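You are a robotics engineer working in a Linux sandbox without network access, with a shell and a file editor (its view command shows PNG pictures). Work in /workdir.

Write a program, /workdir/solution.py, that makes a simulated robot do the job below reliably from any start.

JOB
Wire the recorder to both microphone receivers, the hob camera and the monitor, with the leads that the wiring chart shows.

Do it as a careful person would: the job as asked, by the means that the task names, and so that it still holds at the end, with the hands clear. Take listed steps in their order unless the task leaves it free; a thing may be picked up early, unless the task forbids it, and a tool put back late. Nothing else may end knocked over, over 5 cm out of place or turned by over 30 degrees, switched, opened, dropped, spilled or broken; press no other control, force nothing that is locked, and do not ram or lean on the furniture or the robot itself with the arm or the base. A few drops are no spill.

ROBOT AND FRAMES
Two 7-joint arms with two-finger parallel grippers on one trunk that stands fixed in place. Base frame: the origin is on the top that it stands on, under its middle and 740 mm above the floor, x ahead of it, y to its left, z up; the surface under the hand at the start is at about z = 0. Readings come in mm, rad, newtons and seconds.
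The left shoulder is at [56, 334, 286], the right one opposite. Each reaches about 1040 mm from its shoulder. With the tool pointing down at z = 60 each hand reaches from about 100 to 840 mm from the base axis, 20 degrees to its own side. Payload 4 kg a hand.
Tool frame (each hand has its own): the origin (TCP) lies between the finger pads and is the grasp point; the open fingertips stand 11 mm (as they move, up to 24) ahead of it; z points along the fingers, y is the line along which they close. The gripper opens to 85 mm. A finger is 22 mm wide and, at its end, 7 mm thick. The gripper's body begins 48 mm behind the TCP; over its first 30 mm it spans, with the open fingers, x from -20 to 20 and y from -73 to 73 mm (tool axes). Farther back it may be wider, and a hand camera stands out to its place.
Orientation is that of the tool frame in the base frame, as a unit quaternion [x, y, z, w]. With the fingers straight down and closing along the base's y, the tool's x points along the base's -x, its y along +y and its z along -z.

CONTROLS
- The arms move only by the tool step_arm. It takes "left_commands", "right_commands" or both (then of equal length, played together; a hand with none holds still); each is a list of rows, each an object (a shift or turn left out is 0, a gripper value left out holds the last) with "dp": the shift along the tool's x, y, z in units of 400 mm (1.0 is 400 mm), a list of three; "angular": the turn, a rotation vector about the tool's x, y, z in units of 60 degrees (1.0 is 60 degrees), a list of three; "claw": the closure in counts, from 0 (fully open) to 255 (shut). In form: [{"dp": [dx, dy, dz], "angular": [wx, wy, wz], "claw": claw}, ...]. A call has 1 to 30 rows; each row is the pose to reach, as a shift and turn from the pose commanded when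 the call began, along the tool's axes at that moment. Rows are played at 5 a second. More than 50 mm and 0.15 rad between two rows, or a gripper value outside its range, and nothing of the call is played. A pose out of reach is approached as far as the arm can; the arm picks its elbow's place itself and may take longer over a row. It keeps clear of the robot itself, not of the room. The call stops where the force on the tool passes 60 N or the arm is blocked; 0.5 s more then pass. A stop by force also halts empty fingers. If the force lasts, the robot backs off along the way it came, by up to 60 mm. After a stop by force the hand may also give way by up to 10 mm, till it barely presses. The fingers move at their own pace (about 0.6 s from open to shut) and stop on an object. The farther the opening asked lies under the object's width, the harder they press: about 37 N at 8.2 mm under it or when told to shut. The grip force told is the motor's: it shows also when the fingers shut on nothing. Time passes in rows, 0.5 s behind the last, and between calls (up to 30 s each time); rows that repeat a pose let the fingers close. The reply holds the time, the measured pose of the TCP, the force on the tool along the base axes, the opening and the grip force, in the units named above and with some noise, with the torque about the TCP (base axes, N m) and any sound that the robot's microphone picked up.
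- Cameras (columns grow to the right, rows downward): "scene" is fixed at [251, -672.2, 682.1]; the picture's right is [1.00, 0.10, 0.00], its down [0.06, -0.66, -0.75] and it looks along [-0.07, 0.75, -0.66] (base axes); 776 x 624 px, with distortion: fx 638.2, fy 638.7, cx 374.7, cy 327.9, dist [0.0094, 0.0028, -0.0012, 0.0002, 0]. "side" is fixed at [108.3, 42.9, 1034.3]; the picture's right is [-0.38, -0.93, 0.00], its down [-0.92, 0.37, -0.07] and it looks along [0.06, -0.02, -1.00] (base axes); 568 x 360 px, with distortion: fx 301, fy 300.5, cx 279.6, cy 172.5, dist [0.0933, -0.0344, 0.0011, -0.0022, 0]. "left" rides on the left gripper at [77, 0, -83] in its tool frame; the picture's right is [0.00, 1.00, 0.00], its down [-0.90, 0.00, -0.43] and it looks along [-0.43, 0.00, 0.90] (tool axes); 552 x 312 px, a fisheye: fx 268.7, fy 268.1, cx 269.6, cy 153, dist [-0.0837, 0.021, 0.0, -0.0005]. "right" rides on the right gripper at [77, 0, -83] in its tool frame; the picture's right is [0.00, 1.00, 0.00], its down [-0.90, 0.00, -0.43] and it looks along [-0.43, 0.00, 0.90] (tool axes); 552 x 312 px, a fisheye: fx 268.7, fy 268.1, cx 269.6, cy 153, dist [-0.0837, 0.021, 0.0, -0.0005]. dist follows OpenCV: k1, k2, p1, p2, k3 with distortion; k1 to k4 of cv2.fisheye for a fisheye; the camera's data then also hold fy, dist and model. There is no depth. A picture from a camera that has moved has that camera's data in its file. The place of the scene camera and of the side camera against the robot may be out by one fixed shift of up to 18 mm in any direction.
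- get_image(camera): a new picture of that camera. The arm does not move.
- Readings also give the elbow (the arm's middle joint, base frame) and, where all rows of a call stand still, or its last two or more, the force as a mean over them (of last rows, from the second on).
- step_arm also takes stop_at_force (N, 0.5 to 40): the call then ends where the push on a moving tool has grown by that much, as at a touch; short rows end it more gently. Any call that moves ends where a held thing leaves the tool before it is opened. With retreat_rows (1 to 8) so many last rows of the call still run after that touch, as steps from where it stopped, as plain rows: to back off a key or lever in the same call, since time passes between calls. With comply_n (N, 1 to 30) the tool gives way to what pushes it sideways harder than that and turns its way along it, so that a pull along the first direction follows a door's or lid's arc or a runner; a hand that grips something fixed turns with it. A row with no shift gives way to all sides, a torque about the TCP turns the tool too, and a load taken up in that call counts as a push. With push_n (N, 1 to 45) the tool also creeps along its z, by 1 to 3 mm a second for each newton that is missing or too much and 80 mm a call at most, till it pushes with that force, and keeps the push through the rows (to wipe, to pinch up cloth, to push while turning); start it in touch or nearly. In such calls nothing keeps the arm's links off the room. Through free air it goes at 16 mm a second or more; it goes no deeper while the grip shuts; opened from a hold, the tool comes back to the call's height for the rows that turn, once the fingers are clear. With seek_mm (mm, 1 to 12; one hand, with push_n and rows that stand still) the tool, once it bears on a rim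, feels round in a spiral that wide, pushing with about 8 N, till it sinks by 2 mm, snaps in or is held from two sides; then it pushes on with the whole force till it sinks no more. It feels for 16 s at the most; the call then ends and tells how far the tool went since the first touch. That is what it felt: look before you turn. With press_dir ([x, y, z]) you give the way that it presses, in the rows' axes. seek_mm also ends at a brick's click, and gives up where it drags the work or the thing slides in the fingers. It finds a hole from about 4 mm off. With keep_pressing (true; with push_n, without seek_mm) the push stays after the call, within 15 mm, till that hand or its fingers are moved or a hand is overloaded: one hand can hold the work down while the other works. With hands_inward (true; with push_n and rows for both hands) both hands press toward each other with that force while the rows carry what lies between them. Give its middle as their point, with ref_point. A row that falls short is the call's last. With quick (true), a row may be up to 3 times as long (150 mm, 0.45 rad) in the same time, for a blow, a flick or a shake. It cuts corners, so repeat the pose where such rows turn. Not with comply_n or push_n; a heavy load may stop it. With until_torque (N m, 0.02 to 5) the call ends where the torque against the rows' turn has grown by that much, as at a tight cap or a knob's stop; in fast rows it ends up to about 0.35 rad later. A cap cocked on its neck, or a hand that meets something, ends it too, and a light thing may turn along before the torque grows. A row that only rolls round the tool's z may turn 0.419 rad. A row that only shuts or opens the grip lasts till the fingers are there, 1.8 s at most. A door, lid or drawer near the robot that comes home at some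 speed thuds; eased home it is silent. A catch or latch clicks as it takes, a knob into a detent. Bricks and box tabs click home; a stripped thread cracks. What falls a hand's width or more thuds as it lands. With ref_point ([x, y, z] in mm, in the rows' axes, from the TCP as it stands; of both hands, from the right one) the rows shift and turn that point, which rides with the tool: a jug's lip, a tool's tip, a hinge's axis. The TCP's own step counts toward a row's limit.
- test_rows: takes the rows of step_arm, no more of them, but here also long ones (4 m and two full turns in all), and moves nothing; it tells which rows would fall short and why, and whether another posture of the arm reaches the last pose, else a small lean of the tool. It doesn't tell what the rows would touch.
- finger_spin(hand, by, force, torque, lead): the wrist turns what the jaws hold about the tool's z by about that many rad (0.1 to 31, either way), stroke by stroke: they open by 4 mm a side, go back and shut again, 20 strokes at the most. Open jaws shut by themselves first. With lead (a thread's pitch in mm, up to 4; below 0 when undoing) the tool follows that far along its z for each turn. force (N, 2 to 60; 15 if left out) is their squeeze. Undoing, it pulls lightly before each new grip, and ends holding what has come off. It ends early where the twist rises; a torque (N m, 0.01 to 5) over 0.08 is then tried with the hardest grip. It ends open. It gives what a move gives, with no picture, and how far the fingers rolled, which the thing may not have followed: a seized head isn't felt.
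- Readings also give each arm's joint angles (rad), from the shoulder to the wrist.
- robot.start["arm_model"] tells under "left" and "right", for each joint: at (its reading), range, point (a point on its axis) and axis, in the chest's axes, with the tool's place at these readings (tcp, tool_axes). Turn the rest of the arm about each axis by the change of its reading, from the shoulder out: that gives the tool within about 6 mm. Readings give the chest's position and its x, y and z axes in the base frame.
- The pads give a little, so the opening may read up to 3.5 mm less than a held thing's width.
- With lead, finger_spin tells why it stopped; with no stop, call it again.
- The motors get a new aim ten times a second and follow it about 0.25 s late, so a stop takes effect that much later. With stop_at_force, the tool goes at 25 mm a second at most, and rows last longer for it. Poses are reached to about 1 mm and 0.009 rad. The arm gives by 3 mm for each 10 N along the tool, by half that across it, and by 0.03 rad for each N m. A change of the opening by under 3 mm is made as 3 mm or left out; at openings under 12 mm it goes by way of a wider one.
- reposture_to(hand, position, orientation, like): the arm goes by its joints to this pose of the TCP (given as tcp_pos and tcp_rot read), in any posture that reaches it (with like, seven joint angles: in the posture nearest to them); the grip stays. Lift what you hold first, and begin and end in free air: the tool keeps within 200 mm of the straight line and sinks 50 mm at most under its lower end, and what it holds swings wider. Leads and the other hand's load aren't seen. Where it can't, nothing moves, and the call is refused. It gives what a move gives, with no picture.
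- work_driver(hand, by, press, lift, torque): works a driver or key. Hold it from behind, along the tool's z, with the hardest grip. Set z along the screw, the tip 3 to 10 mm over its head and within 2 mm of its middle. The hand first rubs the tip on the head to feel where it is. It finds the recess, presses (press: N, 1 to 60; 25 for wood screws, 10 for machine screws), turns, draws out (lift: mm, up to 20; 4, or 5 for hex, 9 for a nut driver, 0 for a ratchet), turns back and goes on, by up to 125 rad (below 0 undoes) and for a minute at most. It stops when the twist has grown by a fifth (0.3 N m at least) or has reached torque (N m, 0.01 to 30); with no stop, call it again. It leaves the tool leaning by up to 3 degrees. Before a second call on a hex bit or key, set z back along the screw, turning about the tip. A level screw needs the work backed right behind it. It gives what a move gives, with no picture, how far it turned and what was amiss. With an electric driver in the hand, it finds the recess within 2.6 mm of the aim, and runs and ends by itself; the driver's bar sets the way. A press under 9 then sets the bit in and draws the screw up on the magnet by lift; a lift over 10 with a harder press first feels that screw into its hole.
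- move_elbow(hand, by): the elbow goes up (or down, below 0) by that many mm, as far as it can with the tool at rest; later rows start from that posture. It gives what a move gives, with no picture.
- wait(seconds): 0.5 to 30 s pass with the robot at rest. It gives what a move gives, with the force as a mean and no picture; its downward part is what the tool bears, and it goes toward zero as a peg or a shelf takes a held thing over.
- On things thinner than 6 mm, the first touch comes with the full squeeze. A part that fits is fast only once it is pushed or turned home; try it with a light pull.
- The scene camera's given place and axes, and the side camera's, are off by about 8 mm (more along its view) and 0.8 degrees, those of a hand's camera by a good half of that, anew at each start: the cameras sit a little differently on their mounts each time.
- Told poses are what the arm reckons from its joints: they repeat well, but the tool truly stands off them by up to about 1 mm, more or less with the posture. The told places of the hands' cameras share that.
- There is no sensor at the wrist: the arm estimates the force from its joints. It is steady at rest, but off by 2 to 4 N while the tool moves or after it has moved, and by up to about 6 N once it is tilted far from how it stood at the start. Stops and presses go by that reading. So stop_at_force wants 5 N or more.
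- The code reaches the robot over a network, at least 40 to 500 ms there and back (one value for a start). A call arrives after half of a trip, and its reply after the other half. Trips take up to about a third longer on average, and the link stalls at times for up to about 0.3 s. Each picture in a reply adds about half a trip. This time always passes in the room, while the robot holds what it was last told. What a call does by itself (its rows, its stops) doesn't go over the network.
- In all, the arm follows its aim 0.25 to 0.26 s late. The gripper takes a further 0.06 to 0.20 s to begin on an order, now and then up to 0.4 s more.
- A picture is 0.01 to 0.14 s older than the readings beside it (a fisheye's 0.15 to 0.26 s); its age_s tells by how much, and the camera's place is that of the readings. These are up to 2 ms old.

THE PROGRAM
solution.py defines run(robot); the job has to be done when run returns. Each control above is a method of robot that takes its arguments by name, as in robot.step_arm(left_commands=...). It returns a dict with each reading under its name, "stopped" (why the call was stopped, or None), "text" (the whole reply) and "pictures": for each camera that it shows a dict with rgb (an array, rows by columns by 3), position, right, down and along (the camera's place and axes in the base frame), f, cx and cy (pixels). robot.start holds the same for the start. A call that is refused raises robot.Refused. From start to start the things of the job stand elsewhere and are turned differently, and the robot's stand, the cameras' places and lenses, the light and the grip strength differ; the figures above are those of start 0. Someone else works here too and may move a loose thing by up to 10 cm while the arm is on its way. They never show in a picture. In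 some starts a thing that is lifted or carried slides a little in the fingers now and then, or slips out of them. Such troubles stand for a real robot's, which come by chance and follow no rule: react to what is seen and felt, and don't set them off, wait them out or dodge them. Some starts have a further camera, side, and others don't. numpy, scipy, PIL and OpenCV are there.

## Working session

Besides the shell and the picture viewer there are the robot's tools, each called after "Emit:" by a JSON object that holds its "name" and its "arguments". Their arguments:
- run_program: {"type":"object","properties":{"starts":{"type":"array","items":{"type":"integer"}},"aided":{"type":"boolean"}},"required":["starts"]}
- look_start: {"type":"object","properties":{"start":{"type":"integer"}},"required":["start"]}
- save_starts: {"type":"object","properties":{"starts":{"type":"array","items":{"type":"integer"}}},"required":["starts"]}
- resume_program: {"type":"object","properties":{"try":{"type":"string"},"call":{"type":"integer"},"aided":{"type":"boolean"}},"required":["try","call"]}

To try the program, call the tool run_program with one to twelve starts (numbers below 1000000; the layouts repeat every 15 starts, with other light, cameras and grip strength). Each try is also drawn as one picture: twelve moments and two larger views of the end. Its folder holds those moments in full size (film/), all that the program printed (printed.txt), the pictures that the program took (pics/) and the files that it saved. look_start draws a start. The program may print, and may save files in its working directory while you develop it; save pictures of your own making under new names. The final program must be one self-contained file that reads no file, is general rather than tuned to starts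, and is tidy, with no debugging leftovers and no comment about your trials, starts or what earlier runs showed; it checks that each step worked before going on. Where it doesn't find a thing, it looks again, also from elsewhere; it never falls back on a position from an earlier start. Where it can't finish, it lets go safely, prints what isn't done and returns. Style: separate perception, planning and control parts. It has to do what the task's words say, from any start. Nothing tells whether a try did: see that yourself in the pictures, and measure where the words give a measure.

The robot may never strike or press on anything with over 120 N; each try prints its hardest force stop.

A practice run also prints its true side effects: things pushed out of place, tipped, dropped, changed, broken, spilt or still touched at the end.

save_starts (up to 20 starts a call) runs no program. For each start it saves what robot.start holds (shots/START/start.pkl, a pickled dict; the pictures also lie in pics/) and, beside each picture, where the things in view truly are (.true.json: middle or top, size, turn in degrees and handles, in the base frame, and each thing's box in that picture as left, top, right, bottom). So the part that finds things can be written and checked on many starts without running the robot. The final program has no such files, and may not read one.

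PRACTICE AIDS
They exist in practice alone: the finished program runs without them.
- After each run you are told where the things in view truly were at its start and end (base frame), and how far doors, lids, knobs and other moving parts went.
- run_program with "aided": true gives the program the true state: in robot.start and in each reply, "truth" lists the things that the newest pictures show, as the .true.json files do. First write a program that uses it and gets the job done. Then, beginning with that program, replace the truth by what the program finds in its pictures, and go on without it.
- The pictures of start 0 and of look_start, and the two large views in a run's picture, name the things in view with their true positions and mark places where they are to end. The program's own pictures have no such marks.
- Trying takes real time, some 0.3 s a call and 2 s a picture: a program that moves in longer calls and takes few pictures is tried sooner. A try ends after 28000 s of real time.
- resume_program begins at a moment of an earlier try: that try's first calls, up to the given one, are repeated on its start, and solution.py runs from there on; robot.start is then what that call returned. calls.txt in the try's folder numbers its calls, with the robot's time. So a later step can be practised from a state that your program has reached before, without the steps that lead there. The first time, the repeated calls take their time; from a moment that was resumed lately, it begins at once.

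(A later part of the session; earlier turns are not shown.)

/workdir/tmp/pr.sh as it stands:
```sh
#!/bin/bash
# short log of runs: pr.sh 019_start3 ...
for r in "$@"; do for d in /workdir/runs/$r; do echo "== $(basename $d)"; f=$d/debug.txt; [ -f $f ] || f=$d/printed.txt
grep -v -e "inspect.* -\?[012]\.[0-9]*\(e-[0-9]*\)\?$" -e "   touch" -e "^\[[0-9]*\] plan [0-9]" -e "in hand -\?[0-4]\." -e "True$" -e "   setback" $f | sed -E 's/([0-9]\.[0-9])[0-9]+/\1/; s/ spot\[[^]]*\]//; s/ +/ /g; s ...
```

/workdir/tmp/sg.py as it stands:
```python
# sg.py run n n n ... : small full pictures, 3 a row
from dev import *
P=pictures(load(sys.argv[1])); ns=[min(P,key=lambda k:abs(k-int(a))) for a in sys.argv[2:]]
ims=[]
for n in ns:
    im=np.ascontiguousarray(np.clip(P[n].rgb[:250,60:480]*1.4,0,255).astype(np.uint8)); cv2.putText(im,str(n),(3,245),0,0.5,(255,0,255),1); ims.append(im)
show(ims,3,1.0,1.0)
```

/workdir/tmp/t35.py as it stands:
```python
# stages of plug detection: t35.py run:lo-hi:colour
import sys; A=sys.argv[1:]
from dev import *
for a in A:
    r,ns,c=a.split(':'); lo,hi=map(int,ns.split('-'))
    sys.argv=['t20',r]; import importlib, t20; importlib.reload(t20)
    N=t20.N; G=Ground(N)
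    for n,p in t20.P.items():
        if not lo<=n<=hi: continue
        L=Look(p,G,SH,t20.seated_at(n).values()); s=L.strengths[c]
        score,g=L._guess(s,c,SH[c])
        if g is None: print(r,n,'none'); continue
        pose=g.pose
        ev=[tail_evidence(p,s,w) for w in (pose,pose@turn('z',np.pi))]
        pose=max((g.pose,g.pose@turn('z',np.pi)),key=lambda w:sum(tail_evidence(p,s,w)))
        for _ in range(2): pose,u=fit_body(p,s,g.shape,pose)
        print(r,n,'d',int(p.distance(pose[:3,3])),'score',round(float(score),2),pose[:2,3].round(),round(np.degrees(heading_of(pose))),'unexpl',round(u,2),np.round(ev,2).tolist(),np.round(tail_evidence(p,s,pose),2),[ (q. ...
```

Emit:
{"name": "run_program", "arguments": {"starts": [59,66,64,69,71,57,58,70,67,63]}}

```text
start 59: the program ran to its end; ended at 785 s after 418 calls; force stops 0; side effects: none; picture: runs/025_start59/film.png
truly, at the start (base frame, mm): blue lead middle [285.0, 117.0, 4.0]; blue jack plug middle [290.0, -43.0, 8.0], turned 160.0 degrees; blue jack plug middle [245.0, -26.0, 8.0], turned 160.0 degrees; red lead middle [255.0, 255.0, 3.0]; red jack plug middle [275.0, 99.0, 8.0], turned 179.0 degrees; red jack plug middle [227.0, 100.0, 8.0], turned 179.0 degrees; yellow lead middle [243.0, -272.0, 3.0]; yellow video plug middle [291.0, -132.0, 6.0], turned -9.0 degrees; yellow video plug middle [244.0, -124.0, 6.0], turned -9.0 degrees; green lead middle [73.0, -162.0, 3.0]; green video plug middle [150.0, -36.0, 6.0], turned -22.0 degrees; green video plug middle [105.0, -18.0, 6.0], turned -22.0 degrees; wiring chart middle [618.0, 26.0, 178.0], turned -88.0 degrees
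truly, at the end (base frame, mm): blue lead middle [228.0, 194.0, 21.0]; blue jack plug middle [313.0, 345.0, 42.0], turned -90.0 degrees; blue jack plug middle [313.0, 39.0, 42.0], turned -90.0 degrees; red lead middle [162.0, 159.0, 20.0]; red jack plug middle [313.0, 225.0, 42.0], turned -90.0 degrees; red jack plug middle [313.0, 87.0, 42.0], turned -90.0 degrees; yellow lead middle [181.0, -160.0, 21.0]; yellow video plug middle [302.0, -310.0, 43.0], turned -91.0 degrees; yellow video plug middle [302.0, -9.0, 42.0], turned -90.0 degrees; green lead middle [161.0, -123.0, 21.0]; green video plug middle [302.0, -185.0, 42.0], turned -90.0 degrees; green video plug middle [302.0, -57.0, 43.0], turned -90.0 degrees; press handle middle [380.0, 710.0, 12.0], turned -90.0 degrees
[418] All four leads are plugged in at both ends.

start 66: the program ran to its end; ended at 969 s after 489 calls; force stops 0; side effects: none; picture: runs/025_start66/film.png
truly, at the start (base frame, mm): blue lead middle [287.0, 547.0, 3.0]; blue jack plug middle [284.0, 387.0, 8.0], turned 162.0 degrees; blue jack plug middle [238.0, 402.0, 8.0], turned 162.0 degrees; red lead middle [102.0, 593.0, 3.0]; red jack plug middle [115.0, 436.0, 8.0], turned 176.0 degrees; red jack plug middle [67.0, 440.0, 8.0], turned 176.0 degrees; yellow lead middle [312.0, 137.0, 34.0]; yellow video plug middle [289.0, 271.0, 6.0], turned 21.0 degrees; yellow video plug middle [244.0, 254.0, 6.0], turned 21.0 degrees; green lead middle [172.0, 43.0, 3.0]; green video plug middle [168.0, 191.0, 6.0], turned 11.0 degrees; green video plug middle [121.0, 181.0, 6.0], turned 11.0 degrees; wiring chart middle [594.0, 253.0, 178.0], turned -101.0 degrees
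truly, at the end (base frame, mm): blue lead middle [248.0, 477.0, 72.0]; blue jack plug middle [313.0, 645.0, 42.0], turned -90.0 degrees; blue jack plug middle [313.0, 339.0, 42.0], turned -90.0 degrees; red lead middle [179.0, 452.0, 18.0]; red jack plug middle [313.0, 387.0, 42.0], turned -90.0 degrees; red jack plug middle [313.0, 525.0, 42.0], turned -91.0 degrees; yellow lead middle [274.0, 121.0, 34.0]; yellow video plug middle [302.0, -10.0, 43.0], turned -89.0 degrees; yellow video plug middle [302.0, 291.0, 42.0], turned -90.0 degrees; green lead middle [160.0, 179.0, 21.0]; green video plug middle [302.0, 116.0, 43.0], turned -93.0 degrees; green video plug middle [302.0, 243.0, 42.0], turned -90.0 degrees
[489] All four leads are plugged in at both ends.

start 64: the program ran to its end; ended at 842 s after 368 calls; force stops 0; side effects: none; picture: runs/025_start64/film.png
truly, at the start (base frame, mm): blue lead middle [280.0, 272.0, 3.0]; blue jack plug middle [250.0, 114.0, 8.0], turned 145.0 degrees; blue jack plug middle [211.0, 142.0, 8.0], turned 145.0 degrees; red lead middle [76.0, 141.0, 3.0]; red jack plug middle [131.0, -7.0, 8.0], turned -168.0 degrees; red jack plug middle [85.0, -16.0, 8.0], turned -168.0 degrees; yellow lead middle [296.0, -121.0, 34.0]; yellow video plug middle [264.0, 17.0, 6.0], turned 35.0 degrees; yellow video plug middle [224.0, -10.0, 6.0], turned 35.0 degrees; green lead middle [192.0, -297.0, 3.0]; green video plug middle [172.0, -151.0, 6.0], turned 17.0 degrees; green video plug middle [126.0, -166.0, 6.0], turned 17.0 degrees; wiring chart middle [619.0, 113.0, 178.0], turned -91.0 degrees
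truly, at the end (base frame, mm): blue lead middle [182.0, 188.0, 18.0]; blue jack plug middle [313.0, 345.0, 42.0], turned -90.0 degrees; blue jack plug middle [313.0, 39.0, 42.0], turned -90.0 degrees; red lead middle [162.0, 158.0, 19.0]; red jack plug middle [313.0, 225.0, 42.0], turned -90.0 degrees; red jack plug middle [313.0, 87.0, 42.0], turned -90.0 degrees; yellow lead middle [213.0, -168.0, 41.0]; yellow video plug middle [302.0, -310.0, 42.0], turned -91.0 degrees; yellow video plug middle [302.0, -9.0, 42.0], turned 91.0 degrees; green lead middle [161.0, -125.0, 24.0]; green video plug middle [302.0, -185.0, 42.0], turned -90.0 degrees; green video plug middle [303.0, -57.0, 42.0], turned -90.0 degrees; press handle middle [380.0, 710.0, 12.0], turned -90.0 degrees; press spindle middle [380.0, 870.0, 56.0], turned -90.0 degrees
[368] All four leads are plugged in at both ends.

start 69: the program ran to its end; ended at 1042 s after 569 calls; force stops 0; side effects: none; picture: runs/025_start69/film.png
truly, at the start (base frame, mm): blue lead middle [292.0, 335.0, 3.0]; blue jack plug middle [271.0, 176.0, 8.0], turned 149.0 degrees; blue jack plug middle [229.0, 201.0, 8.0], turned 149.0 degrees; red lead middle [23.0, 187.0, 3.0]; red jack plug middle [138.0, 79.0, 8.0], turned -142.0 degrees; red jack plug middle [100.0, 49.0, 8.0], turned -142.0 degrees; yellow lead middle [274.0, -301.0, 3.0]; yellow video plug middle [307.0, -157.0, 6.0], turned -4.0 degrees; yellow video plug middle [259.0, -154.0, 6.0], turned -4.0 degrees; green lead middle [224.0, -174.0, 3.0]; green video plug middle [225.0, -23.0, 6.0], turned 25.0 degrees; green video plug middle [181.0, -44.0, 6.0], turned 25.0 degrees; wiring chart middle [622.0, 41.0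, 178.0], turned -87.0 degrees
truly, at the end (base frame, mm): blue lead middle [182.0, 187.0, 19.0]; blue jack plug middle [313.0, 345.0, 42.0], turned -90.0 degrees; blue jack plug middle [313.0, 39.0, 42.0], turned -90.0 degrees; red lead middle [162.0, 158.0, 19.0]; red jack plug middle [313.0, 225.0, 42.0], turned -90.0 degrees; red jack plug middle [313.0, 87.0, 42.0], turned -90.0 degrees; yellow lead middle [181.0, -171.0, 21.0]; yellow video plug middle [303.0, -310.0, 42.0], turned -90.0 degrees; yellow video plug middle [301.0, -11.0, 42.0], turned -83.0 degrees; green lead middle [172.0, -129.0, 21.0]; green video plug middle [302.0, -57.0, 42.0], turned -89.0 degrees; green video plug middle [303.0, -185.0, 42.0], turned -90.0 degrees
[505] The yellow lead: the left hand did not arrive (stopped in row 1 (left hand): the force on the tool changed by as much as was asked; the commanded pose now lies on the row's line, as far along as the tool got).
[541] No look with the left hand: reposture_to was refused: it found no way there; nothing moved.
[569] All four leads are plugged in at both ends.

start 71: the program ran to its end; ended at 3468 s after 1696 calls; force stops 0; side effects: none; picture: runs/025_start71/film.png
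truly, at the start (base frame, mm): blue lead middle [210.0, 534.0, 3.0]; blue jack plug middle [297.0, 404.0, 8.0], turned -158.0 degrees; blue jack plug middle [254.0, 381.0, 8.0], turned -154.0 degrees; red lead middle [176.0, 641.0, 4.0]; red jack plug middle [155.0, 483.0, 8.0], turned 166.0 degrees; red jack plug middle [108.0, 500.0, 8.0], turned 166.0 degrees; yellow lead middle [187.0, 156.0, 3.0]; yellow video plug middle [197.0, 292.0, 6.0], turned -12.0 degrees; yellow video plug middle [150.0, 302.0, 6.0], turned -12.0 degrees; green lead middle [95.0, -4.0, 3.0]; green video plug middle [154.0, 131.0, 6.0], turned -14.0 degrees; green video plug middle [108.0, 142.0, 6.0], turned -14.0 degrees; wiring chart middle [602.0, 414.0, 178.0], turned -93.0 degrees
truly, at the end (base frame, mm): blue lead middle [183.0, 493.0, 19.0]; blue jack plug middle [313.0, 645.0, 42.0], turned -90.0 degrees; blue jack plug middle [313.0, 339.0, 42.0], turned -90.0 degrees; red lead middle [162.0, 459.0, 21.0]; red jack plug middle [313.0, 525.0, 42.0], turned -90.0 degrees; red jack plug middle [313.0, 387.0, 42.0], turned -90.0 degrees; yellow lead middle [528.0, 139.0, 12.0]; yellow video plug middle [541.0, 248.0, 10.0], turned 105.0 degrees; yellow video plug middle [684.0, 189.0, 15.0], turned -179.0 degrees; green lead middle [190.0, 217.0, 33.0]; green video plug middle [302.0, 116.0, 41.0], turned -93.0 degrees; green video plug middle [302.0, 243.0, 43.0], turned 90.0 degrees
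[547] The green lead: the plug did not go home.
[596] The green lead: the plug did not go home.
[622] The green lead: the fingers hold 22.9 mm instead of 21.0 mm.
[713] The green lead: the fingers hold 14.1 mm instead of 12.0 mm.
[749] The green lead: the fingers hold 11.8 mm instead of 21.0 mm.
[796] The green lead: the fingers hold 11.8 mm instead of 21.0 mm.
[835] The green lead: the fingers hold 11.8 mm instead of 21.0 mm.
[869] The green lead: the fingers hold 11.8 mm instead of 21.0 mm.
[958] The green lead: the fingers hold 11.8 mm instead of 21.0 mm.
[989] The green lead: the fingers hold 11.8 mm instead of 21.0 mm.
[1032] The green lead: the fingers hold 11.8 mm instead of 21.0 mm.
[1068] The green lead: the fingers hold 11.8 mm instead of 21.0 mm.
[1103] The green lead: the fingers hold 11.8 mm instead of 21.0 mm.
[1136] The green lead: the fingers hold 11.8 mm instead of 21.0 mm.
[1177] The green lead: the fingers hold 11.8 mm instead of 21.0 mm.
[1217] The green lead: the fingers hold 12.6 mm instead of 21.0 mm.
[1343] The green lead: the fingers met something 8 mm too early.
[1476] The yellow lead: the fingers hold 0.0 mm instead of 21.0 mm.
[1696] Not done: no plug is home in CAMERA, CAM.

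start 57: the program ran to its end; ended at 754 s after 373 calls; force stops 0; side effects: none; picture: runs/025_start57/film.png
truly, at the start (base frame, mm): blue lead middle [280.0, 240.0, 3.0]; blue jack plug middle [258.0, 81.0, 8.0], turned 152.0 degrees; blue jack plug middle [215.0, 103.0, 8.0], turned 152.0 degrees; red lead middle [141.0, 96.0, 3.0]; red jack plug middle [256.0, -12.0, 8.0], turned -142.0 degrees; red jack plug middle [218.0, -42.0, 8.0], turned -142.0 degrees; yellow lead middle [292.0, -256.0, 3.0]; yellow video plug middle [298.0, -106.0, 6.0], turned 20.0 degrees; yellow video plug middle [253.0, -122.0, 6.0], turned 20.0 degrees; green lead middle [148.0, -242.0, 3.0]; green video plug middle [142.0, -95.0, 6.0], turned 12.0 degrees; green video plug middle [95.0, -105.0, 6.0], turned 12.0 degrees; wiring chart middle [604.0, 53.0, 178.0], turned -95.0 degrees
truly, at the end (base frame, mm): blue lead middle [182.0, 189.0, 19.0]; blue jack plug middle [313.0, 345.0, 42.0], turned -90.0 degrees; blue jack plug middle [313.0, 39.0, 42.0], turned -90.0 degrees; red lead middle [162.0, 158.0, 19.0]; red jack plug middle [313.0, 225.0, 42.0], turned -90.0 degrees; red jack plug middle [313.0, 87.0, 42.0], turned -90.0 degrees; yellow lead middle [194.0, -165.0, 21.0]; yellow video plug middle [303.0, -310.0, 42.0], turned -90.0 degrees; yellow video plug middle [302.0, -9.0, 42.0], turned -89.0 degrees; green lead middle [178.0, -144.0, 25.0]; green video plug middle [302.0, -185.0, 43.0], turned -91.0 degrees; green video plug middle [302.0, -57.0, 42.0], turned -89.0 degrees; press handle middle [380.0, 710.0, 12.0], turned -90.0 degrees; press spindle middle [380.0, 870.0, 56.0], turned -90.0 degrees
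[373] All four leads are plugged in at both ends.

start 58: the program ran to its end; ended at 791 s after 413 calls; force stops 0; side effects: none; picture: runs/025_start58/film.png
truly, at the start (base frame, mm): blue lead middle [202.0, 238.0, 5.0]; blue jack plug middle [256.0, 99.0, 7.0], turned -176.0 degrees; blue jack plug middle [206.0, 73.0, 7.0], turned -171.0 degrees; red lead middle [155.0, 249.0, 4.0]; red jack plug middle [110.0, 98.0, 7.0], turned 160.0 degrees; red jack plug middle [68.0, 118.0, 7.0], turned 154.0 degrees; yellow lead middle [262.0, -185.0, 3.0]; yellow video plug middle [261.0, -35.0, 6.0], turned 16.0 degrees; yellow video plug middle [215.0, -49.0, 6.0], turned 16.0 degrees; green lead middle [183.0, -171.0, 3.0]; green video plug middle [165.0, -24.0, 6.0], turned 17.0 degrees; green video plug middle [119.0, -38.0, 6.0], turned 17.0 degrees; wiring chart middle [575.0, -31.0, 178.0], turned -90.0 degrees
truly, at the end (base frame, mm): blue lead middle [218.0, 219.0, 25.0]; blue jack plug middle [313.0, 345.0, 42.0], turned -90.0 degrees; blue jack plug middle [313.0, 39.0, 42.0], turned -90.0 degrees; red lead middle [166.0, 182.0, 22.0]; red jack plug middle [313.0, 225.0, 42.0], turned -90.0 degrees; red jack plug middle [313.0, 87.0, 42.0], turned -90.0 degrees; yellow lead middle [212.0, -162.0, 26.0]; yellow video plug middle [302.0, -9.0, 42.0], turned -90.0 degrees; yellow video plug middle [302.0, -310.0, 42.0], turned -91.0 degrees; green lead middle [162.0, -126.0, 18.0]; green video plug middle [302.0, -185.0, 42.0], turned -90.0 degrees; green video plug middle [302.0, -57.0, 42.0], turned -90.0 degrees; press handle middle [380.0, 710.0, 12.0], turned -90.0 degrees; press spindle middle [380.0, 870.0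, 56.0], turned -90.0 degrees
[84] The blue lead: the right hand did not arrive (17 mm short).
[413] All four leads are plugged in at both ends.

start 70: the program ran to its end; ended at 772 s after 418 calls; force stops 0; side effects: none; picture: runs/025_start70/film.png
truly, at the start (base frame, mm): blue lead middle [327.0, 207.0, 36.0]; blue jack plug middle [275.0, 73.0, 8.0], turned 152.0 degrees; blue jack plug middle [231.0, 96.0, 7.0], turned 152.0 degrees; red lead middle [212.0, 319.0, 3.0]; red jack plug middle [158.0, 172.0, 8.0], turned 151.0 degrees; red jack plug middle [116.0, 195.0, 8.0], turned 151.0 degrees; yellow lead middle [214.0, -206.0, 3.0]; yellow video plug middle [281.0, -84.0, 6.0], turned -12.0 degrees; yellow video plug middle [241.0, -54.0, 6.0], turned -14.0 degrees; green lead middle [161.0, -238.0, 5.0]; green video plug middle [129.0, -93.0, 6.0], turned 20.0 degrees; green video plug middle [90.0, -111.0, 6.0], turned 16.0 degrees; wiring chart middle [604.0, 39.0, 178.0], turned -85.0 degrees
truly, at the end (base frame, mm): blue lead middle [182.0, 184.0, 23.0]; blue jack plug middle [313.0, 39.0, 42.0], turned 90.0 degrees; blue jack plug middle [313.0, 345.0, 42.0], turned 90.0 degrees; red lead middle [164.0, 168.0, 16.0]; red jack plug middle [313.0, 225.0, 42.0], turned -90.0 degrees; red jack plug middle [313.0, 87.0, 42.0], turned -90.0 degrees; yellow lead middle [180.0, -164.0, 21.0]; yellow video plug middle [303.0, -310.0, 42.0], turned -90.0 degrees; yellow video plug middle [302.0, -9.0, 42.0], turned -89.0 degrees; green lead middle [162.0, -131.0, 18.0]; green video plug middle [303.0, -185.0, 42.0], turned -90.0 degrees; green video plug middle [302.0, -57.0, 43.0], turned -90.0 degrees; press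 handle middle [380.0, 710.0, 12.0], turned -90.0 degrees; press spindle middle [380.0, 870.0, 56.0], turned -90.0 degrees
[418] All four leads are plugged in at both ends.

start 67: the program ran to its end; ended at 847 s after 372 calls; force stops 0; side effects: none; picture: runs/025_start67/film.png
truly, at the start (base frame, mm): blue lead middle [267.0, 290.0, 3.0]; blue jack plug middle [257.0, 131.0, 8.0], turned 163.0 degrees; blue jack plug middle [210.0, 145.0, 8.0], turned 163.0 degrees; red lead middle [95.0, 147.0, 3.0]; red jack plug middle [177.0, 13.0, 8.0], turned -157.0 degrees; red jack plug middle [133.0, -6.0, 8.0], turned -157.0 degrees; yellow lead middle [284.0, -134.0, 3.0]; yellow video plug middle [301.0, 15.0, 6.0], turned 15.0 degrees; yellow video plug middle [255.0, 3.0, 6.0], turned 15.0 degrees; green lead middle [165.0, -275.0, 3.0]; green video plug middle [175.0, -128.0, 6.0], turned 6.0 degrees; green video plug middle [127.0, -133.0, 6.0], turned 6.0 degrees; wiring chart middle [605.0, 46.0, 178.0], turned -83.0 degrees
truly, at the end (base frame, mm): blue lead middle [182.0, 191.0, 19.0]; blue jack plug middle [313.0, 345.0, 42.0], turned -90.0 degrees; blue jack plug middle [313.0, 39.0, 42.0], turned -90.0 degrees; red lead middle [162.0, 158.0, 19.0]; red jack plug middle [313.0, 225.0, 42.0], turned -90.0 degrees; red jack plug middle [313.0, 87.0, 42.0], turned -90.0 degrees; yellow lead middle [178.0, -151.0, 22.0]; yellow video plug middle [302.0, -309.0, 43.0], turned -92.0 degrees; yellow video plug middle [302.0, -9.0, 42.0], turned -90.0 degrees; green lead middle [162.0, -130.0, 18.0]; green video plug middle [303.0, -185.0, 42.0], turned -90.0 degrees; green video plug middle [303.0, -57.0, 42.0], turned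 -90.0 degrees; press handle middle [380.0, 710.0, 12.0], turned -90.0 degrees; press spindle middle [380.0, 870.0, 56.0], turned -90.0 degrees
[372] All four leads are plugged in at both ends.

start 63: the program ran to its end; ended at 920 s after 466 calls; force stops 0; side effects: none; picture: runs/025_start63/film.png
truly, at the start (base frame, mm): blue lead middle [284.0, 242.0, 3.0]; blue jack plug middle [302.0, 86.0, 8.0], turned 178.0 degrees; blue jack plug middle [254.0, 88.0, 8.0], turned 178.0 degrees; red lead middle [192.0, 276.0, 3.0]; red jack plug middle [146.0, 125.0, 8.0], turned 154.0 degrees; red jack plug middle [103.0, 146.0, 8.0], turned 154.0 degrees; yellow lead middle [273.0, -279.0, 3.0]; yellow video plug middle [255.0, -131.0, 6.0], turned 21.0 degrees; yellow video plug middle [210.0, -148.0, 6.0], turned 21.0 degrees; green lead middle [66.0, -135.0, 3.0]; green video plug middle [155.0, -17.0, 6.0], turned -28.0 degrees; green video plug middle [113.0, 5.0, 6.0], turned -28.0 degrees; wiring chart middle [615.0, 15.0, 178.0], turned -108.0 degrees
truly, at the end (base frame, mm): blue lead middle [182.0, 193.0, 21.0]; blue jack plug middle [313.0, 345.0, 42.0], turned -90.0 degrees; blue jack plug middle [313.0, 39.0, 42.0], turned -90.0 degrees; red lead middle [162.0, 151.0, 19.0]; red jack plug middle [313.0, 225.0, 42.0], turned -90.0 degrees; red jack plug middle [313.0, 87.0, 42.0], turned -90.0 degrees; yellow lead middle [180.0, -158.0, 20.0]; yellow video plug middle [302.0, -310.0, 42.0], turned -91.0 degrees; yellow video plug middle [302.0, -9.0, 42.0], turned -90.0 degrees; green lead middle [161.0, -123.0, 21.0]; green video plug middle [302.0, -185.0, 42.0], turned -90.0 degrees; green video plug middle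 [302.0, -57.0, 42.0], turned -90.0 degrees; press handle middle [380.0, 710.0, 12.0], turned -90.0 degrees; press spindle middle [380.0, 870.0, 56.0], turned -90.0 degrees
[146] The blue lead: the fingers hold 6.5 mm instead of 4.6 mm.
[466] All four leads are plugged in at both ends.
```

```bash
cd /workdir/tmp && cp -r ../src ../src_v3 && ./pr.sh 025_start71 | grep -v -e "height" -e "width" | cut -c1-150 | head -90
```

```text
== 025_start71
[89] -> 3.9 l blue body plug[295 412] h-68 hand-68 tilt15 open28 -> HOST h-0
[125] -> 6.5 r blue body plug[238 424] h-56 hand-56 tilt-20 open28 -> [262 324] h-16
[163] -> 0.5 r blue body plug[262 322] h-49 hand-49 tilt5 open28 -> MIC 2 h-0
[197] -> 8.3 l red cable plug[124 437] h-84 hand-80 tilt10 open20 -> [206 656] h-80
[222] -> 1.3 l red body plug[202 515] h-84 hand-84 tilt15 open28 -> CHEF h-0
[233] seek [-19.7 0.9 2.6] 1.4 False
[234] push [-19.5 0.6 2.7] False
[237] push [-17.8 -0.3 -0.4] False
[260] -> 8.0 l red pin plug[ 96 480] h-93 hand-93 tilt40 open19 -> [119 577] h-93
[286] -> 2.9 l red body plug[ 52 550] h-126 hand-126 tilt10 open28 -> MIC 1 h-0
[329] -> 1.4 r yellow body plug[197 293] h78 hand78 tilt20 open34 -> CAMERA h-0
[367] -> 6.7 r yellow body plug[186 133] h56 hand26 tilt10 open52 -> [203 198] h56
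[389] -> 0.7 r yellow body plug[197 189] h55 hand55 tilt5 open34 -> CAM h-0
[439] -> 7.9 r green cable plug[128 140] h75 hand-106 tilt10 open20 -> [157 6] h-106
[477] -> 2.5 l green body plug[167 91] h85 hand85 tilt10 open34 -> MONITOR h-0
[518] -> NONE
[521] -> 9.7 r green body plug[105 144] h-107 hand-107 tilt0 open34 -> MON h-0
[532] seek [-9.5 8.1 8.2] 1.3 False
[536] seek [-9.3 7.4 9.1] 1.3 False
[540] seek [-9.7 -2.8 -1.9] 2.4 False
[547] The green lead: the plug did not go home.
[561] -> 8.4 r green body plug[239 237] h177 hand-168 tilt5 open36 -> MON h-0
[569] -> 9.8 r green body plug[239 237] h177 hand12 tilt-10 open41 -> MON h180
[579] in hand -6.5
[581] seek [-9.7 5.1 2 ] 0.6 False
[585] seek [-9.9 9.3 3.8] 0.4 False
[589] seek [-9.5 5.3 2.3] 0.8 False
[596] The green lead: the plug did not go home.
[613] -> 6.5 l green body plug[240 227] h-64 hand-64 tilt-20 open34 -> [220 167] h-64
[622] The green lead: the fingers hold 22.9 mm instead of 21.0 mm.
[641] -> 10.0 r green edge plug[241 229] h-62 hand-62 tilt5 open25 -> [201 149] h18
[672] -> 9.2 r green edge plug[211 154] h-51 hand-51 tilt5 open25 -> [238 194] h9
[703] -> 11.2 l green edge plug[239 198] h-73 hand107 tilt20 open25 -> [185 278] h27
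[713] The green lead: the fingers hold 14.1 mm instead of 12.0 mm.
[731] -> 2.0 r green body plug[242 196] h-69 hand-54 tilt5 open41 -> MON h-0
[740] in hand 6.5
[742] seek [-6.2 -2.3 -6 ] 0.6 False
[743] push [-3.8 -0.2 -6.7] False
[749] The green lead: the fingers hold 11.8 mm instead of 21.0 mm.
[778] -> 0.5 r green body plug[238 216] h-54 hand-54 tilt5 open34 -> MON h-0
[789] seek [-2 -6.3 3.8] 0.5 False
[790] push [-0.6 -4.3 3.2] False
[796] The green lead: the fingers hold 11.8 mm instead of 21.0 mm.
[826] -> 1.9 r green body plug[260 231] h-45 hand-45 tilt0 open34 -> MON h-0
[835] The green lead: the fingers hold 11.8 mm instead of 21.0 mm.
[860] -> 2.4 r green body plug[257 228] h-48 hand-63 tilt10 open41 -> MON h-0
[869] The green lead: the fingers hold 11.8 mm instead of 21.0 mm.
[873] inspect CAMERA 3.0
[894] inspect CAMERA 3.0
[910] POP
[949] -> 4.3 r green body plug[249 237] h-52 hand128 tilt-5 open34 -> MON h180
[958] The green lead: the fingers hold 11.8 mm instead of 21.0 mm.
[980] -> 4.6 r green body plug[246 234] h-50 hand130 tilt-5 open34 -> MON h180
[989] The green lead: the fingers hold 11.8 mm instead of 21.0 mm.
[1023] -> 2.5 r green body plug[249 224] h-50 hand-35 tilt5 open41 -> MON h-0
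[1032] The green lead: the fingers hold 11.8 mm instead of 21.0 mm.
[1059] -> 2.8 r green body plug[249 219] h-48 hand-33 tilt5 open41 -> MON h-0
[1068] The green lead: the fingers hold 11.8 mm instead of 21.0 mm.
[1094] -> 3.2 r green body plug[236 221] h-46 hand134 tilt-5 open34 -> MON h180
[1103] The green lead: the fingers hold 11.8 mm instead of 21.0 mm.
[1127] -> 4.4 r green body plug[235 218] h-48 hand132 tilt-5 open34 -> MON h180
[1136] The green lead: the fingers hold 11.8 mm instead of 21.0 mm.
[1168] -> 2.8 r green body plug[242 207] h-50 hand-35 tilt5 open41 -> MON h-0
[1177] The green lead: the fingers hold 11.8 mm instead of 21.0 mm.
[1208] -> 3.0 r green body plug[229 207] h-43 hand152 tilt-5 open41 -> MON h180
[1217] The green lead: the fingers hold 12.6 mm instead of 21.0 mm.
[1242] -> 7.4 r green cable plug[236 227] h26 hand-154 tilt0 open20 -> [147 110] h-154
[1275] -> 6.7 r green cable plug[186 160] h56 hand-137 tilt0 open20 -> [ 71 154] h-137
[1286] POP
[1292] inspect CAMERA None
[1297] inspect CAM 4.5
[1311] inspect CAMERA None
[1315] inspect CAM 4.0
[1333] -> 7.0 r green body plug[ 88 222] h91 hand91 tilt15 open29 -> MON h-0
[1336] -> 9.9 r green body plug[ 87 223] h91 hand91 tilt15 open29 -> MON h-0
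[1343] The green lead: the fingers met something 8 mm too early.
[1369] -> 6.4 r green body plug[ 90 218] h86 hand86 tilt10 open34 -> MON h-0
[1378] in hand -6.0
[1390] inspect MONITOR 3.0
[1473] inspect CAM None
[1476] inspect CAM None
[1476] The yellow lead: the fingers hold 0.0 mm instead of 21.0 mm.
[1521] plan NONE
[1570] plan NONE
[1625] plan NONE
[1678] plan NONE
[1696] Not done: no plug is home in CAMERA, CAM.
```

View /workdir/runs/025_start71/film.png

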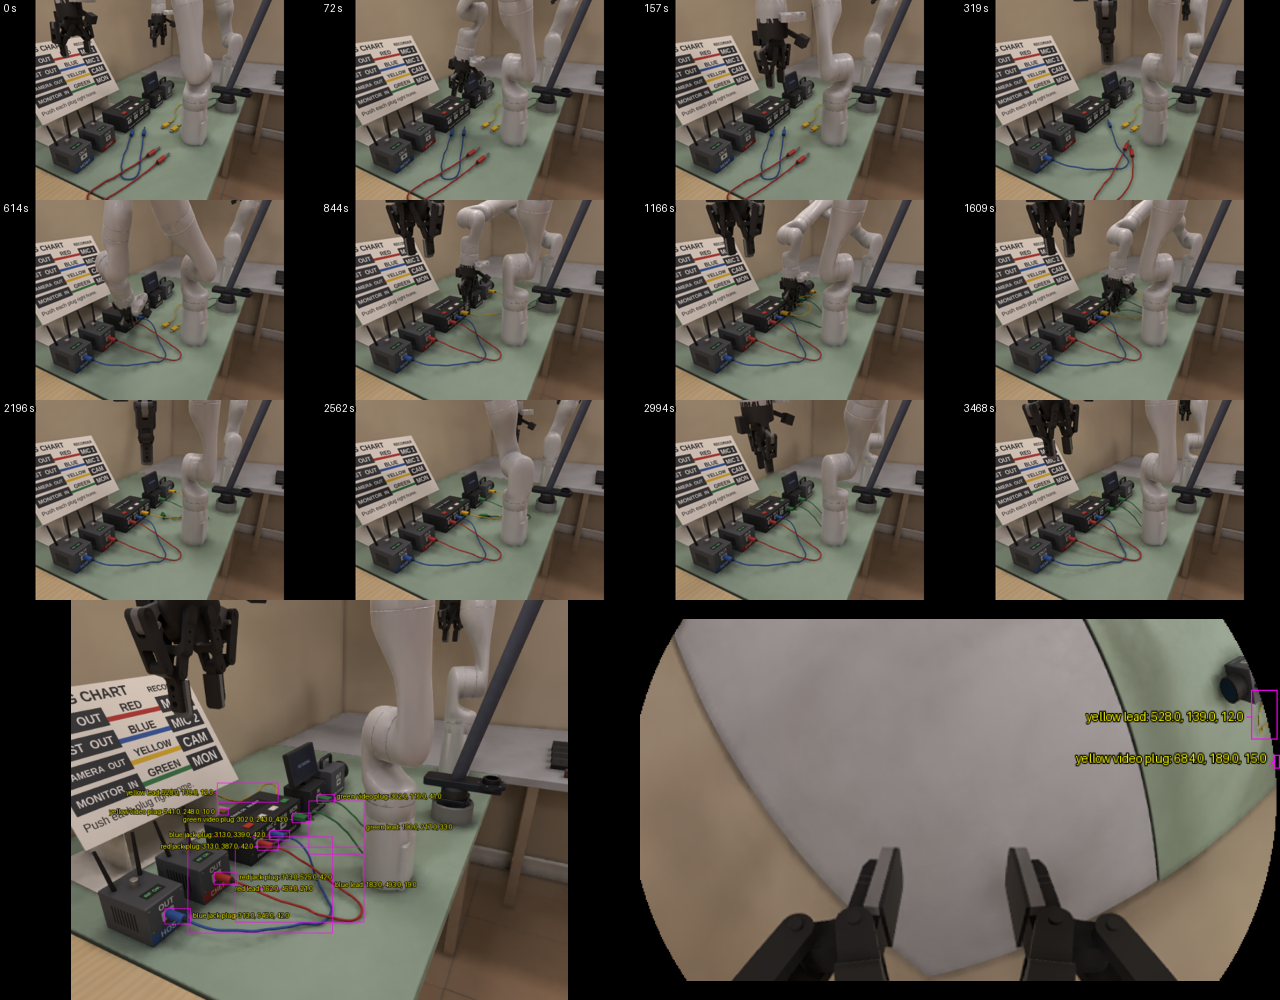

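```bash
cd /workdir/tmp && sed -n '/^500 /,/^562 /p' ../runs/025_start71/trace.txt | grep -E "^#|get_im" | cut -c1-170; python sg.py 025_start71 425 439 460 477 495 505 518 521 530 556 561 613 641 731 778
```

```text
503 get_im l        
507 get_im l        
511 get_im l        
# plan 9.7 r green cable plug[104. 139.] h74 spot[83. 54.] hand-118 tilt10 open29 -> [150.  20.] h-118
518 get_im r        
#   -> NONE
# plan 9.8 r green body plug[105. 144.] h-107 spot[106. 148.] hand-107 tilt0 open34 -> MON h-0
521 get_im r        
#   -> 9.7 r green body plug[105. 144.] h-107 spot[106. 148.] hand-107 tilt0 open34 -> MON h-0
#    height 0.0
#    width 20.7
530 get_im r        
#    in hand 0.0
#    touch [-12.2   1.8  -0.2]
#    seek [-9.5  8.1  8.2] 1.3 False
#    touch [-10.2   2.2  -1. ]
#    seek [-9.3  7.4  9.1] 1.3 False
#    touch [-10.2   1.3  -0.3]
#    seek [-9.7 -2.8 -1.9] 2.4 False
#    setback the plug did not go home
# The green lead: the plug did not go home.
550 get_im r        
554 get_im r        
# plan 3.9 r green body plug[248. 241.] h170 spot[252. 240.] hand-175 tilt0 open41 -> MON h-0
561 get_im r        
#   -> 8.4 r green body plug[239. 237.] h177 spot[237. 237.] hand-168 tilt5 open36 -> MON h-0
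# plan 8.5 r green body plug[239. 237.] h177 spot[236. 237.] hand12 tilt-15 open36 -> MON h180
```

View /workdir/tmp/v.png

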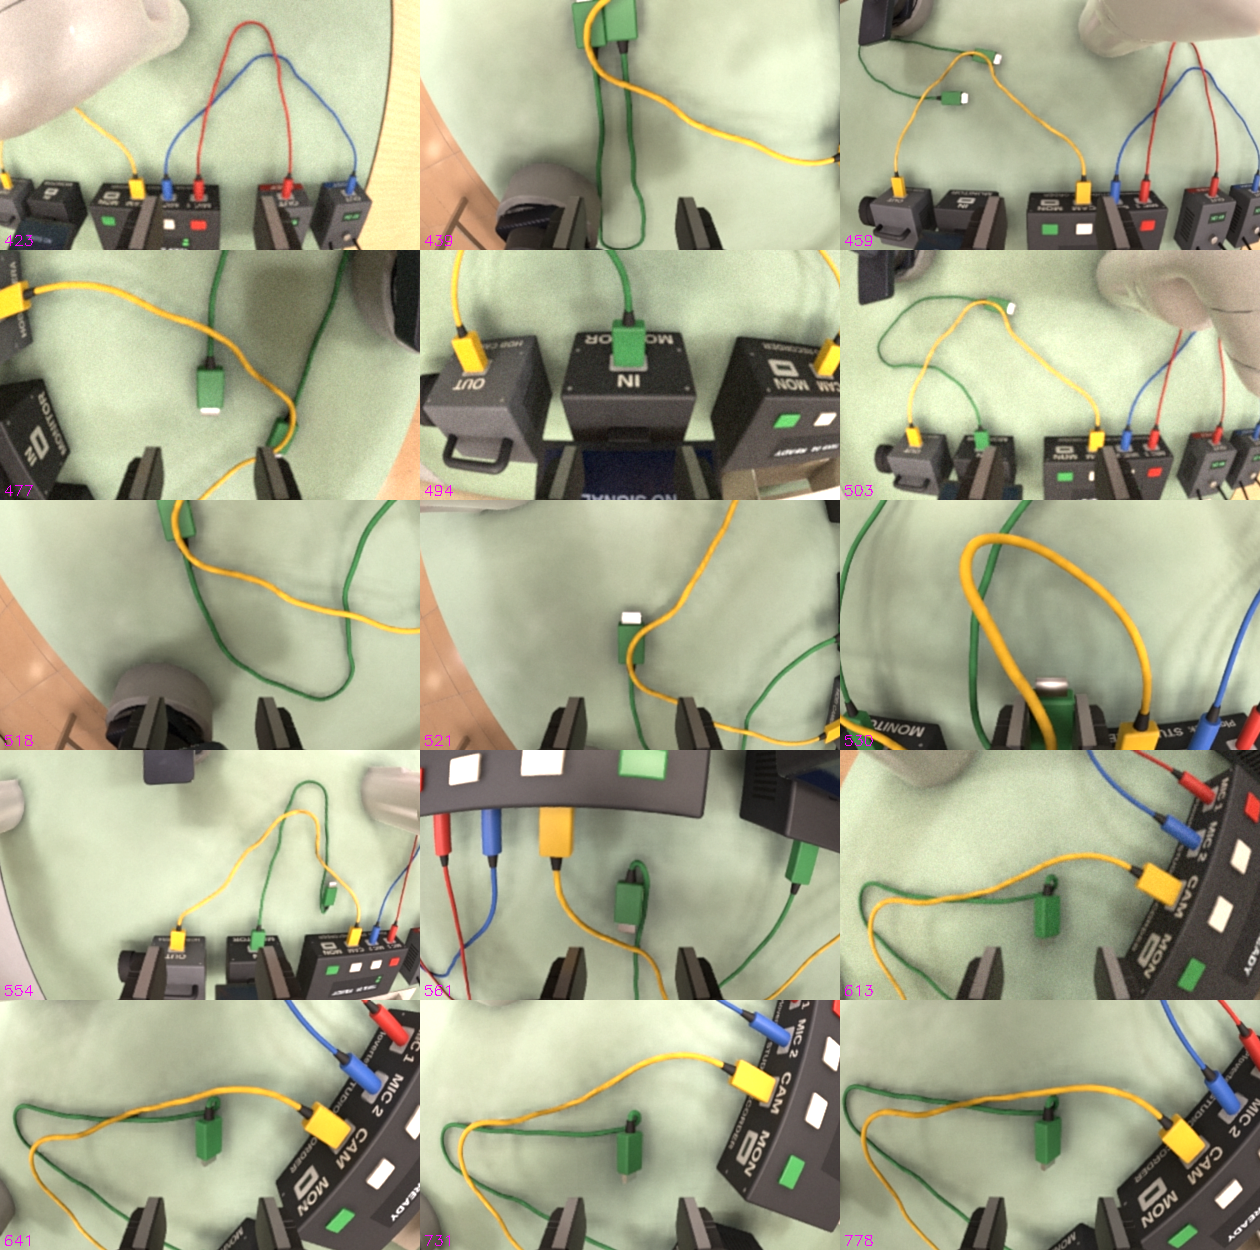

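```bash
cd /workdir/tmp && python t35.py 025_start71:495-521:green 2>&1 | sed -E 's/([0-9]\.[0-9]{2})[0-9]+/\1/g'; sed -n '/^1369 /,/^1476 /p' ../runs/025_start71/trace.txt | grep -vE "wait|repost" | cut -c1-190 | head -70; python sg.py 025_start71 1242 1275 1325 1369 1378 1390 1400 1420 1440 1450 1460 1473
```

```text
025_start71 498 d 398 score 0.24 [106. 144.] 76 unexpl 0.2 [[0.25, 0.0], [0.20, 0.0]] [-0.24  0.3 ] [([106.0, 144.0], 76)]
025_start71 503 d 386 score 0.25 [105. 143.] 75 unexpl 0.19 [[0.25, 0.30], [0.05, 0.0]] [-0.18  0.32] []
025_start71 507 d 473 score 0.22 [106. 143.] 76 unexpl 0.2 [[0.28, 0.25], [-0.05, 0.03]] [-0.2  0.3] [([106.0, 143.0], 76)]
025_start71 511 d 460 score 0.33 [104. 139.] 74 unexpl 0.15 [[0.14, 0.05], [0.01, 0.0]] [-0.21  0.3 ] [([104.0, 139.0], 74)]
025_start71 518 d 186 score 0.46 [105. 144.] -107 unexpl 0.12 [[-0.38, 0.52], [1.0, 0.0]] [1. 0.] [([105.0, 144.0], -107)]
025_start71 521 d 216 score 0.53 [104. 142.] 74 unexpl 0.12 [[-0.10, 0.49], [-1.21, 0.0]] [-0.28  0.48] [([104.0, 142.0], 74)]
1369 get_im r        
#   -> 6.4 r green body plug[ 90. 218.] h86 spot[ 89. 210.] hand86 tilt10 open34 -> MON h-0
1370 step_a r 2852.1 cpu1.4  [89.5, 194.0, 121.2] [0.0, 0.0, -0.6] 34.0 {'stops so far': '1'} 
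1371 test_r r       {'every row is in reach': ''} every row is in reach
1372 step_a r 2854.9   [90.0, 206.1, 41.4] [-0.5, 0.9, -0.6] 34.0 {'stops so far': '1'} 
1373 step_a r 2857.1  {'stop_at_force': 6} [88.4, 206.0, 24.2] [-0.5, 0.3, 1.3] 34.0 {'stops so far': '1', 'stopped in row 6 (right hand)': 'the force on the tool changed by as much as was a
#    height -0.4
1374 step_a r 2858.2   [89.0, 205.1, 25.3] [-0.9, 0.8, 0.2] 34.0 {'stops so far': '1'} 
1375 step_a r 2859.6   [88.8, 205.4, 25.8] [-1.0, 0.6, 1.1] 21.1 {'stops so far': '1'} 
#    width 21.1
1376 step_a r 2871.4  {'stop_at_force': 11} [268.6, 242.2, 62.2] [0.7, 0.3, 1.0] 21.1 {'stops so far': '1'} 
1378 get_im r        
#    in hand -6.0
1379 step_a r 2875.2  {'stop_at_force': 7} [286.6, 242.7, 61.6] [-0.9, 1.0, -0.4] 21.1 {'stops so far': '1', 'stopped in row 8 (right hand)': 'the force on the tool changed by as much as was
#    touch [-4.  -0.4 -1.2]
1380 step_a r 2882.4  {'push_n': 30, 'seek_mm': 5} [294.1, 242.6, 61.8] [-1.6, 0.4, -1.2] 21.1 {'the right tool went since the first touch': '[7.1, -0.3, 0.1]', 'heard': 'snap', 'stops so fa
#    seek [ 3.5 -0.5 -1. ] 0.7 True
1381 step_a r 2883.7   [294.1, 242.6, 61.9] [0.5, 0.8, -0.5] 32.9 {'stops so far': '1'} 
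1382 step_a r 2885.2   [279.6, 242.7, 125.1] [0.1, 1.3, -0.2] 32.9 {'stops so far': '1'} 
1383 step_a r 2886.4   [279.4, 242.8, 125.0] [0.0, 1.4, -0.3] 44.4 {'stops so far': '1'} 
1386 get_im r        
#    inspect MON 0.5
1390 get_im r        
#    inspect MONITOR 3.0
#    inspect MON 0.5
1394 get_im r        
#    inspect MIC 2 -1.0
#    inspect MIC 1 1.0
1404 get_im l        
#    inspect CHEF 1.5
#    inspect HOST 1.5
1411 get_im l        
#    inspect MONITOR 2.0
1415 get_im l        
1420 get_im l        
1425 get_im l        
1432 get_im r        
1435 get_im r        
1438 get_im r        
1446 get_im l        
1456 get_im r        
# plan 1.7 r yellow body plug[299. 291.] h-0 spot[296. 291.] hand-0 tilt10 open34 -> CAM h-0
1462 step_a r 3035.9   [283.3, 290.6, 157.5] [1.1, 0.5, -0.4] 33.7 {'stops so far': '1'} 
1463 test_r r       {'every row is in reach': ''} every row is in reach
1464 step_a r 3038.0   [290.8, 291.9, 79.7] [-0.7, 1.1, -1.6] 33.7 {'stops so far': '1'} 
1465 step_a r 3039.8  {'stop_at_force': 6} [291.9, 291.4, 57.1] [-0.6, -0.1, 0.3] 33.7 {'stops so far': '1'} 
#    height 0
1466 step_a r 3040.9   [291.7, 291.1, 63.4] [-0.9, 0.6, -0.1] 33.7 {'stops so far': '1'} 
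1467 step_a r 3042.4   [291.7, 291.1, 63.3] [-0.8, 0.4, -0.1] 0.0 {'stops so far': '1'} 
#    width 0.0
#    setback the fingers hold 0.0 mm instead of 21.0 mm
1468 step_a r 3043.9   [291.7, 291.1, 63.3] [-0.9, 0.4, -0.1] 34.0 {'stops so far': '1'} 
1469 step_a r 3045.3   [276.3, 291.3, 124.9] [0.4, 0.8, -0.3] 34.0 {'stops so far': '1'} 
1470 step_a r 3046.6   [276.4, 291.2, 125.0] [0.5, 0.9, -0.2] 44.8 {'stops so far': '1'} 
1473 get_im r        
#    inspect CAM None
1476 get_im r        
```

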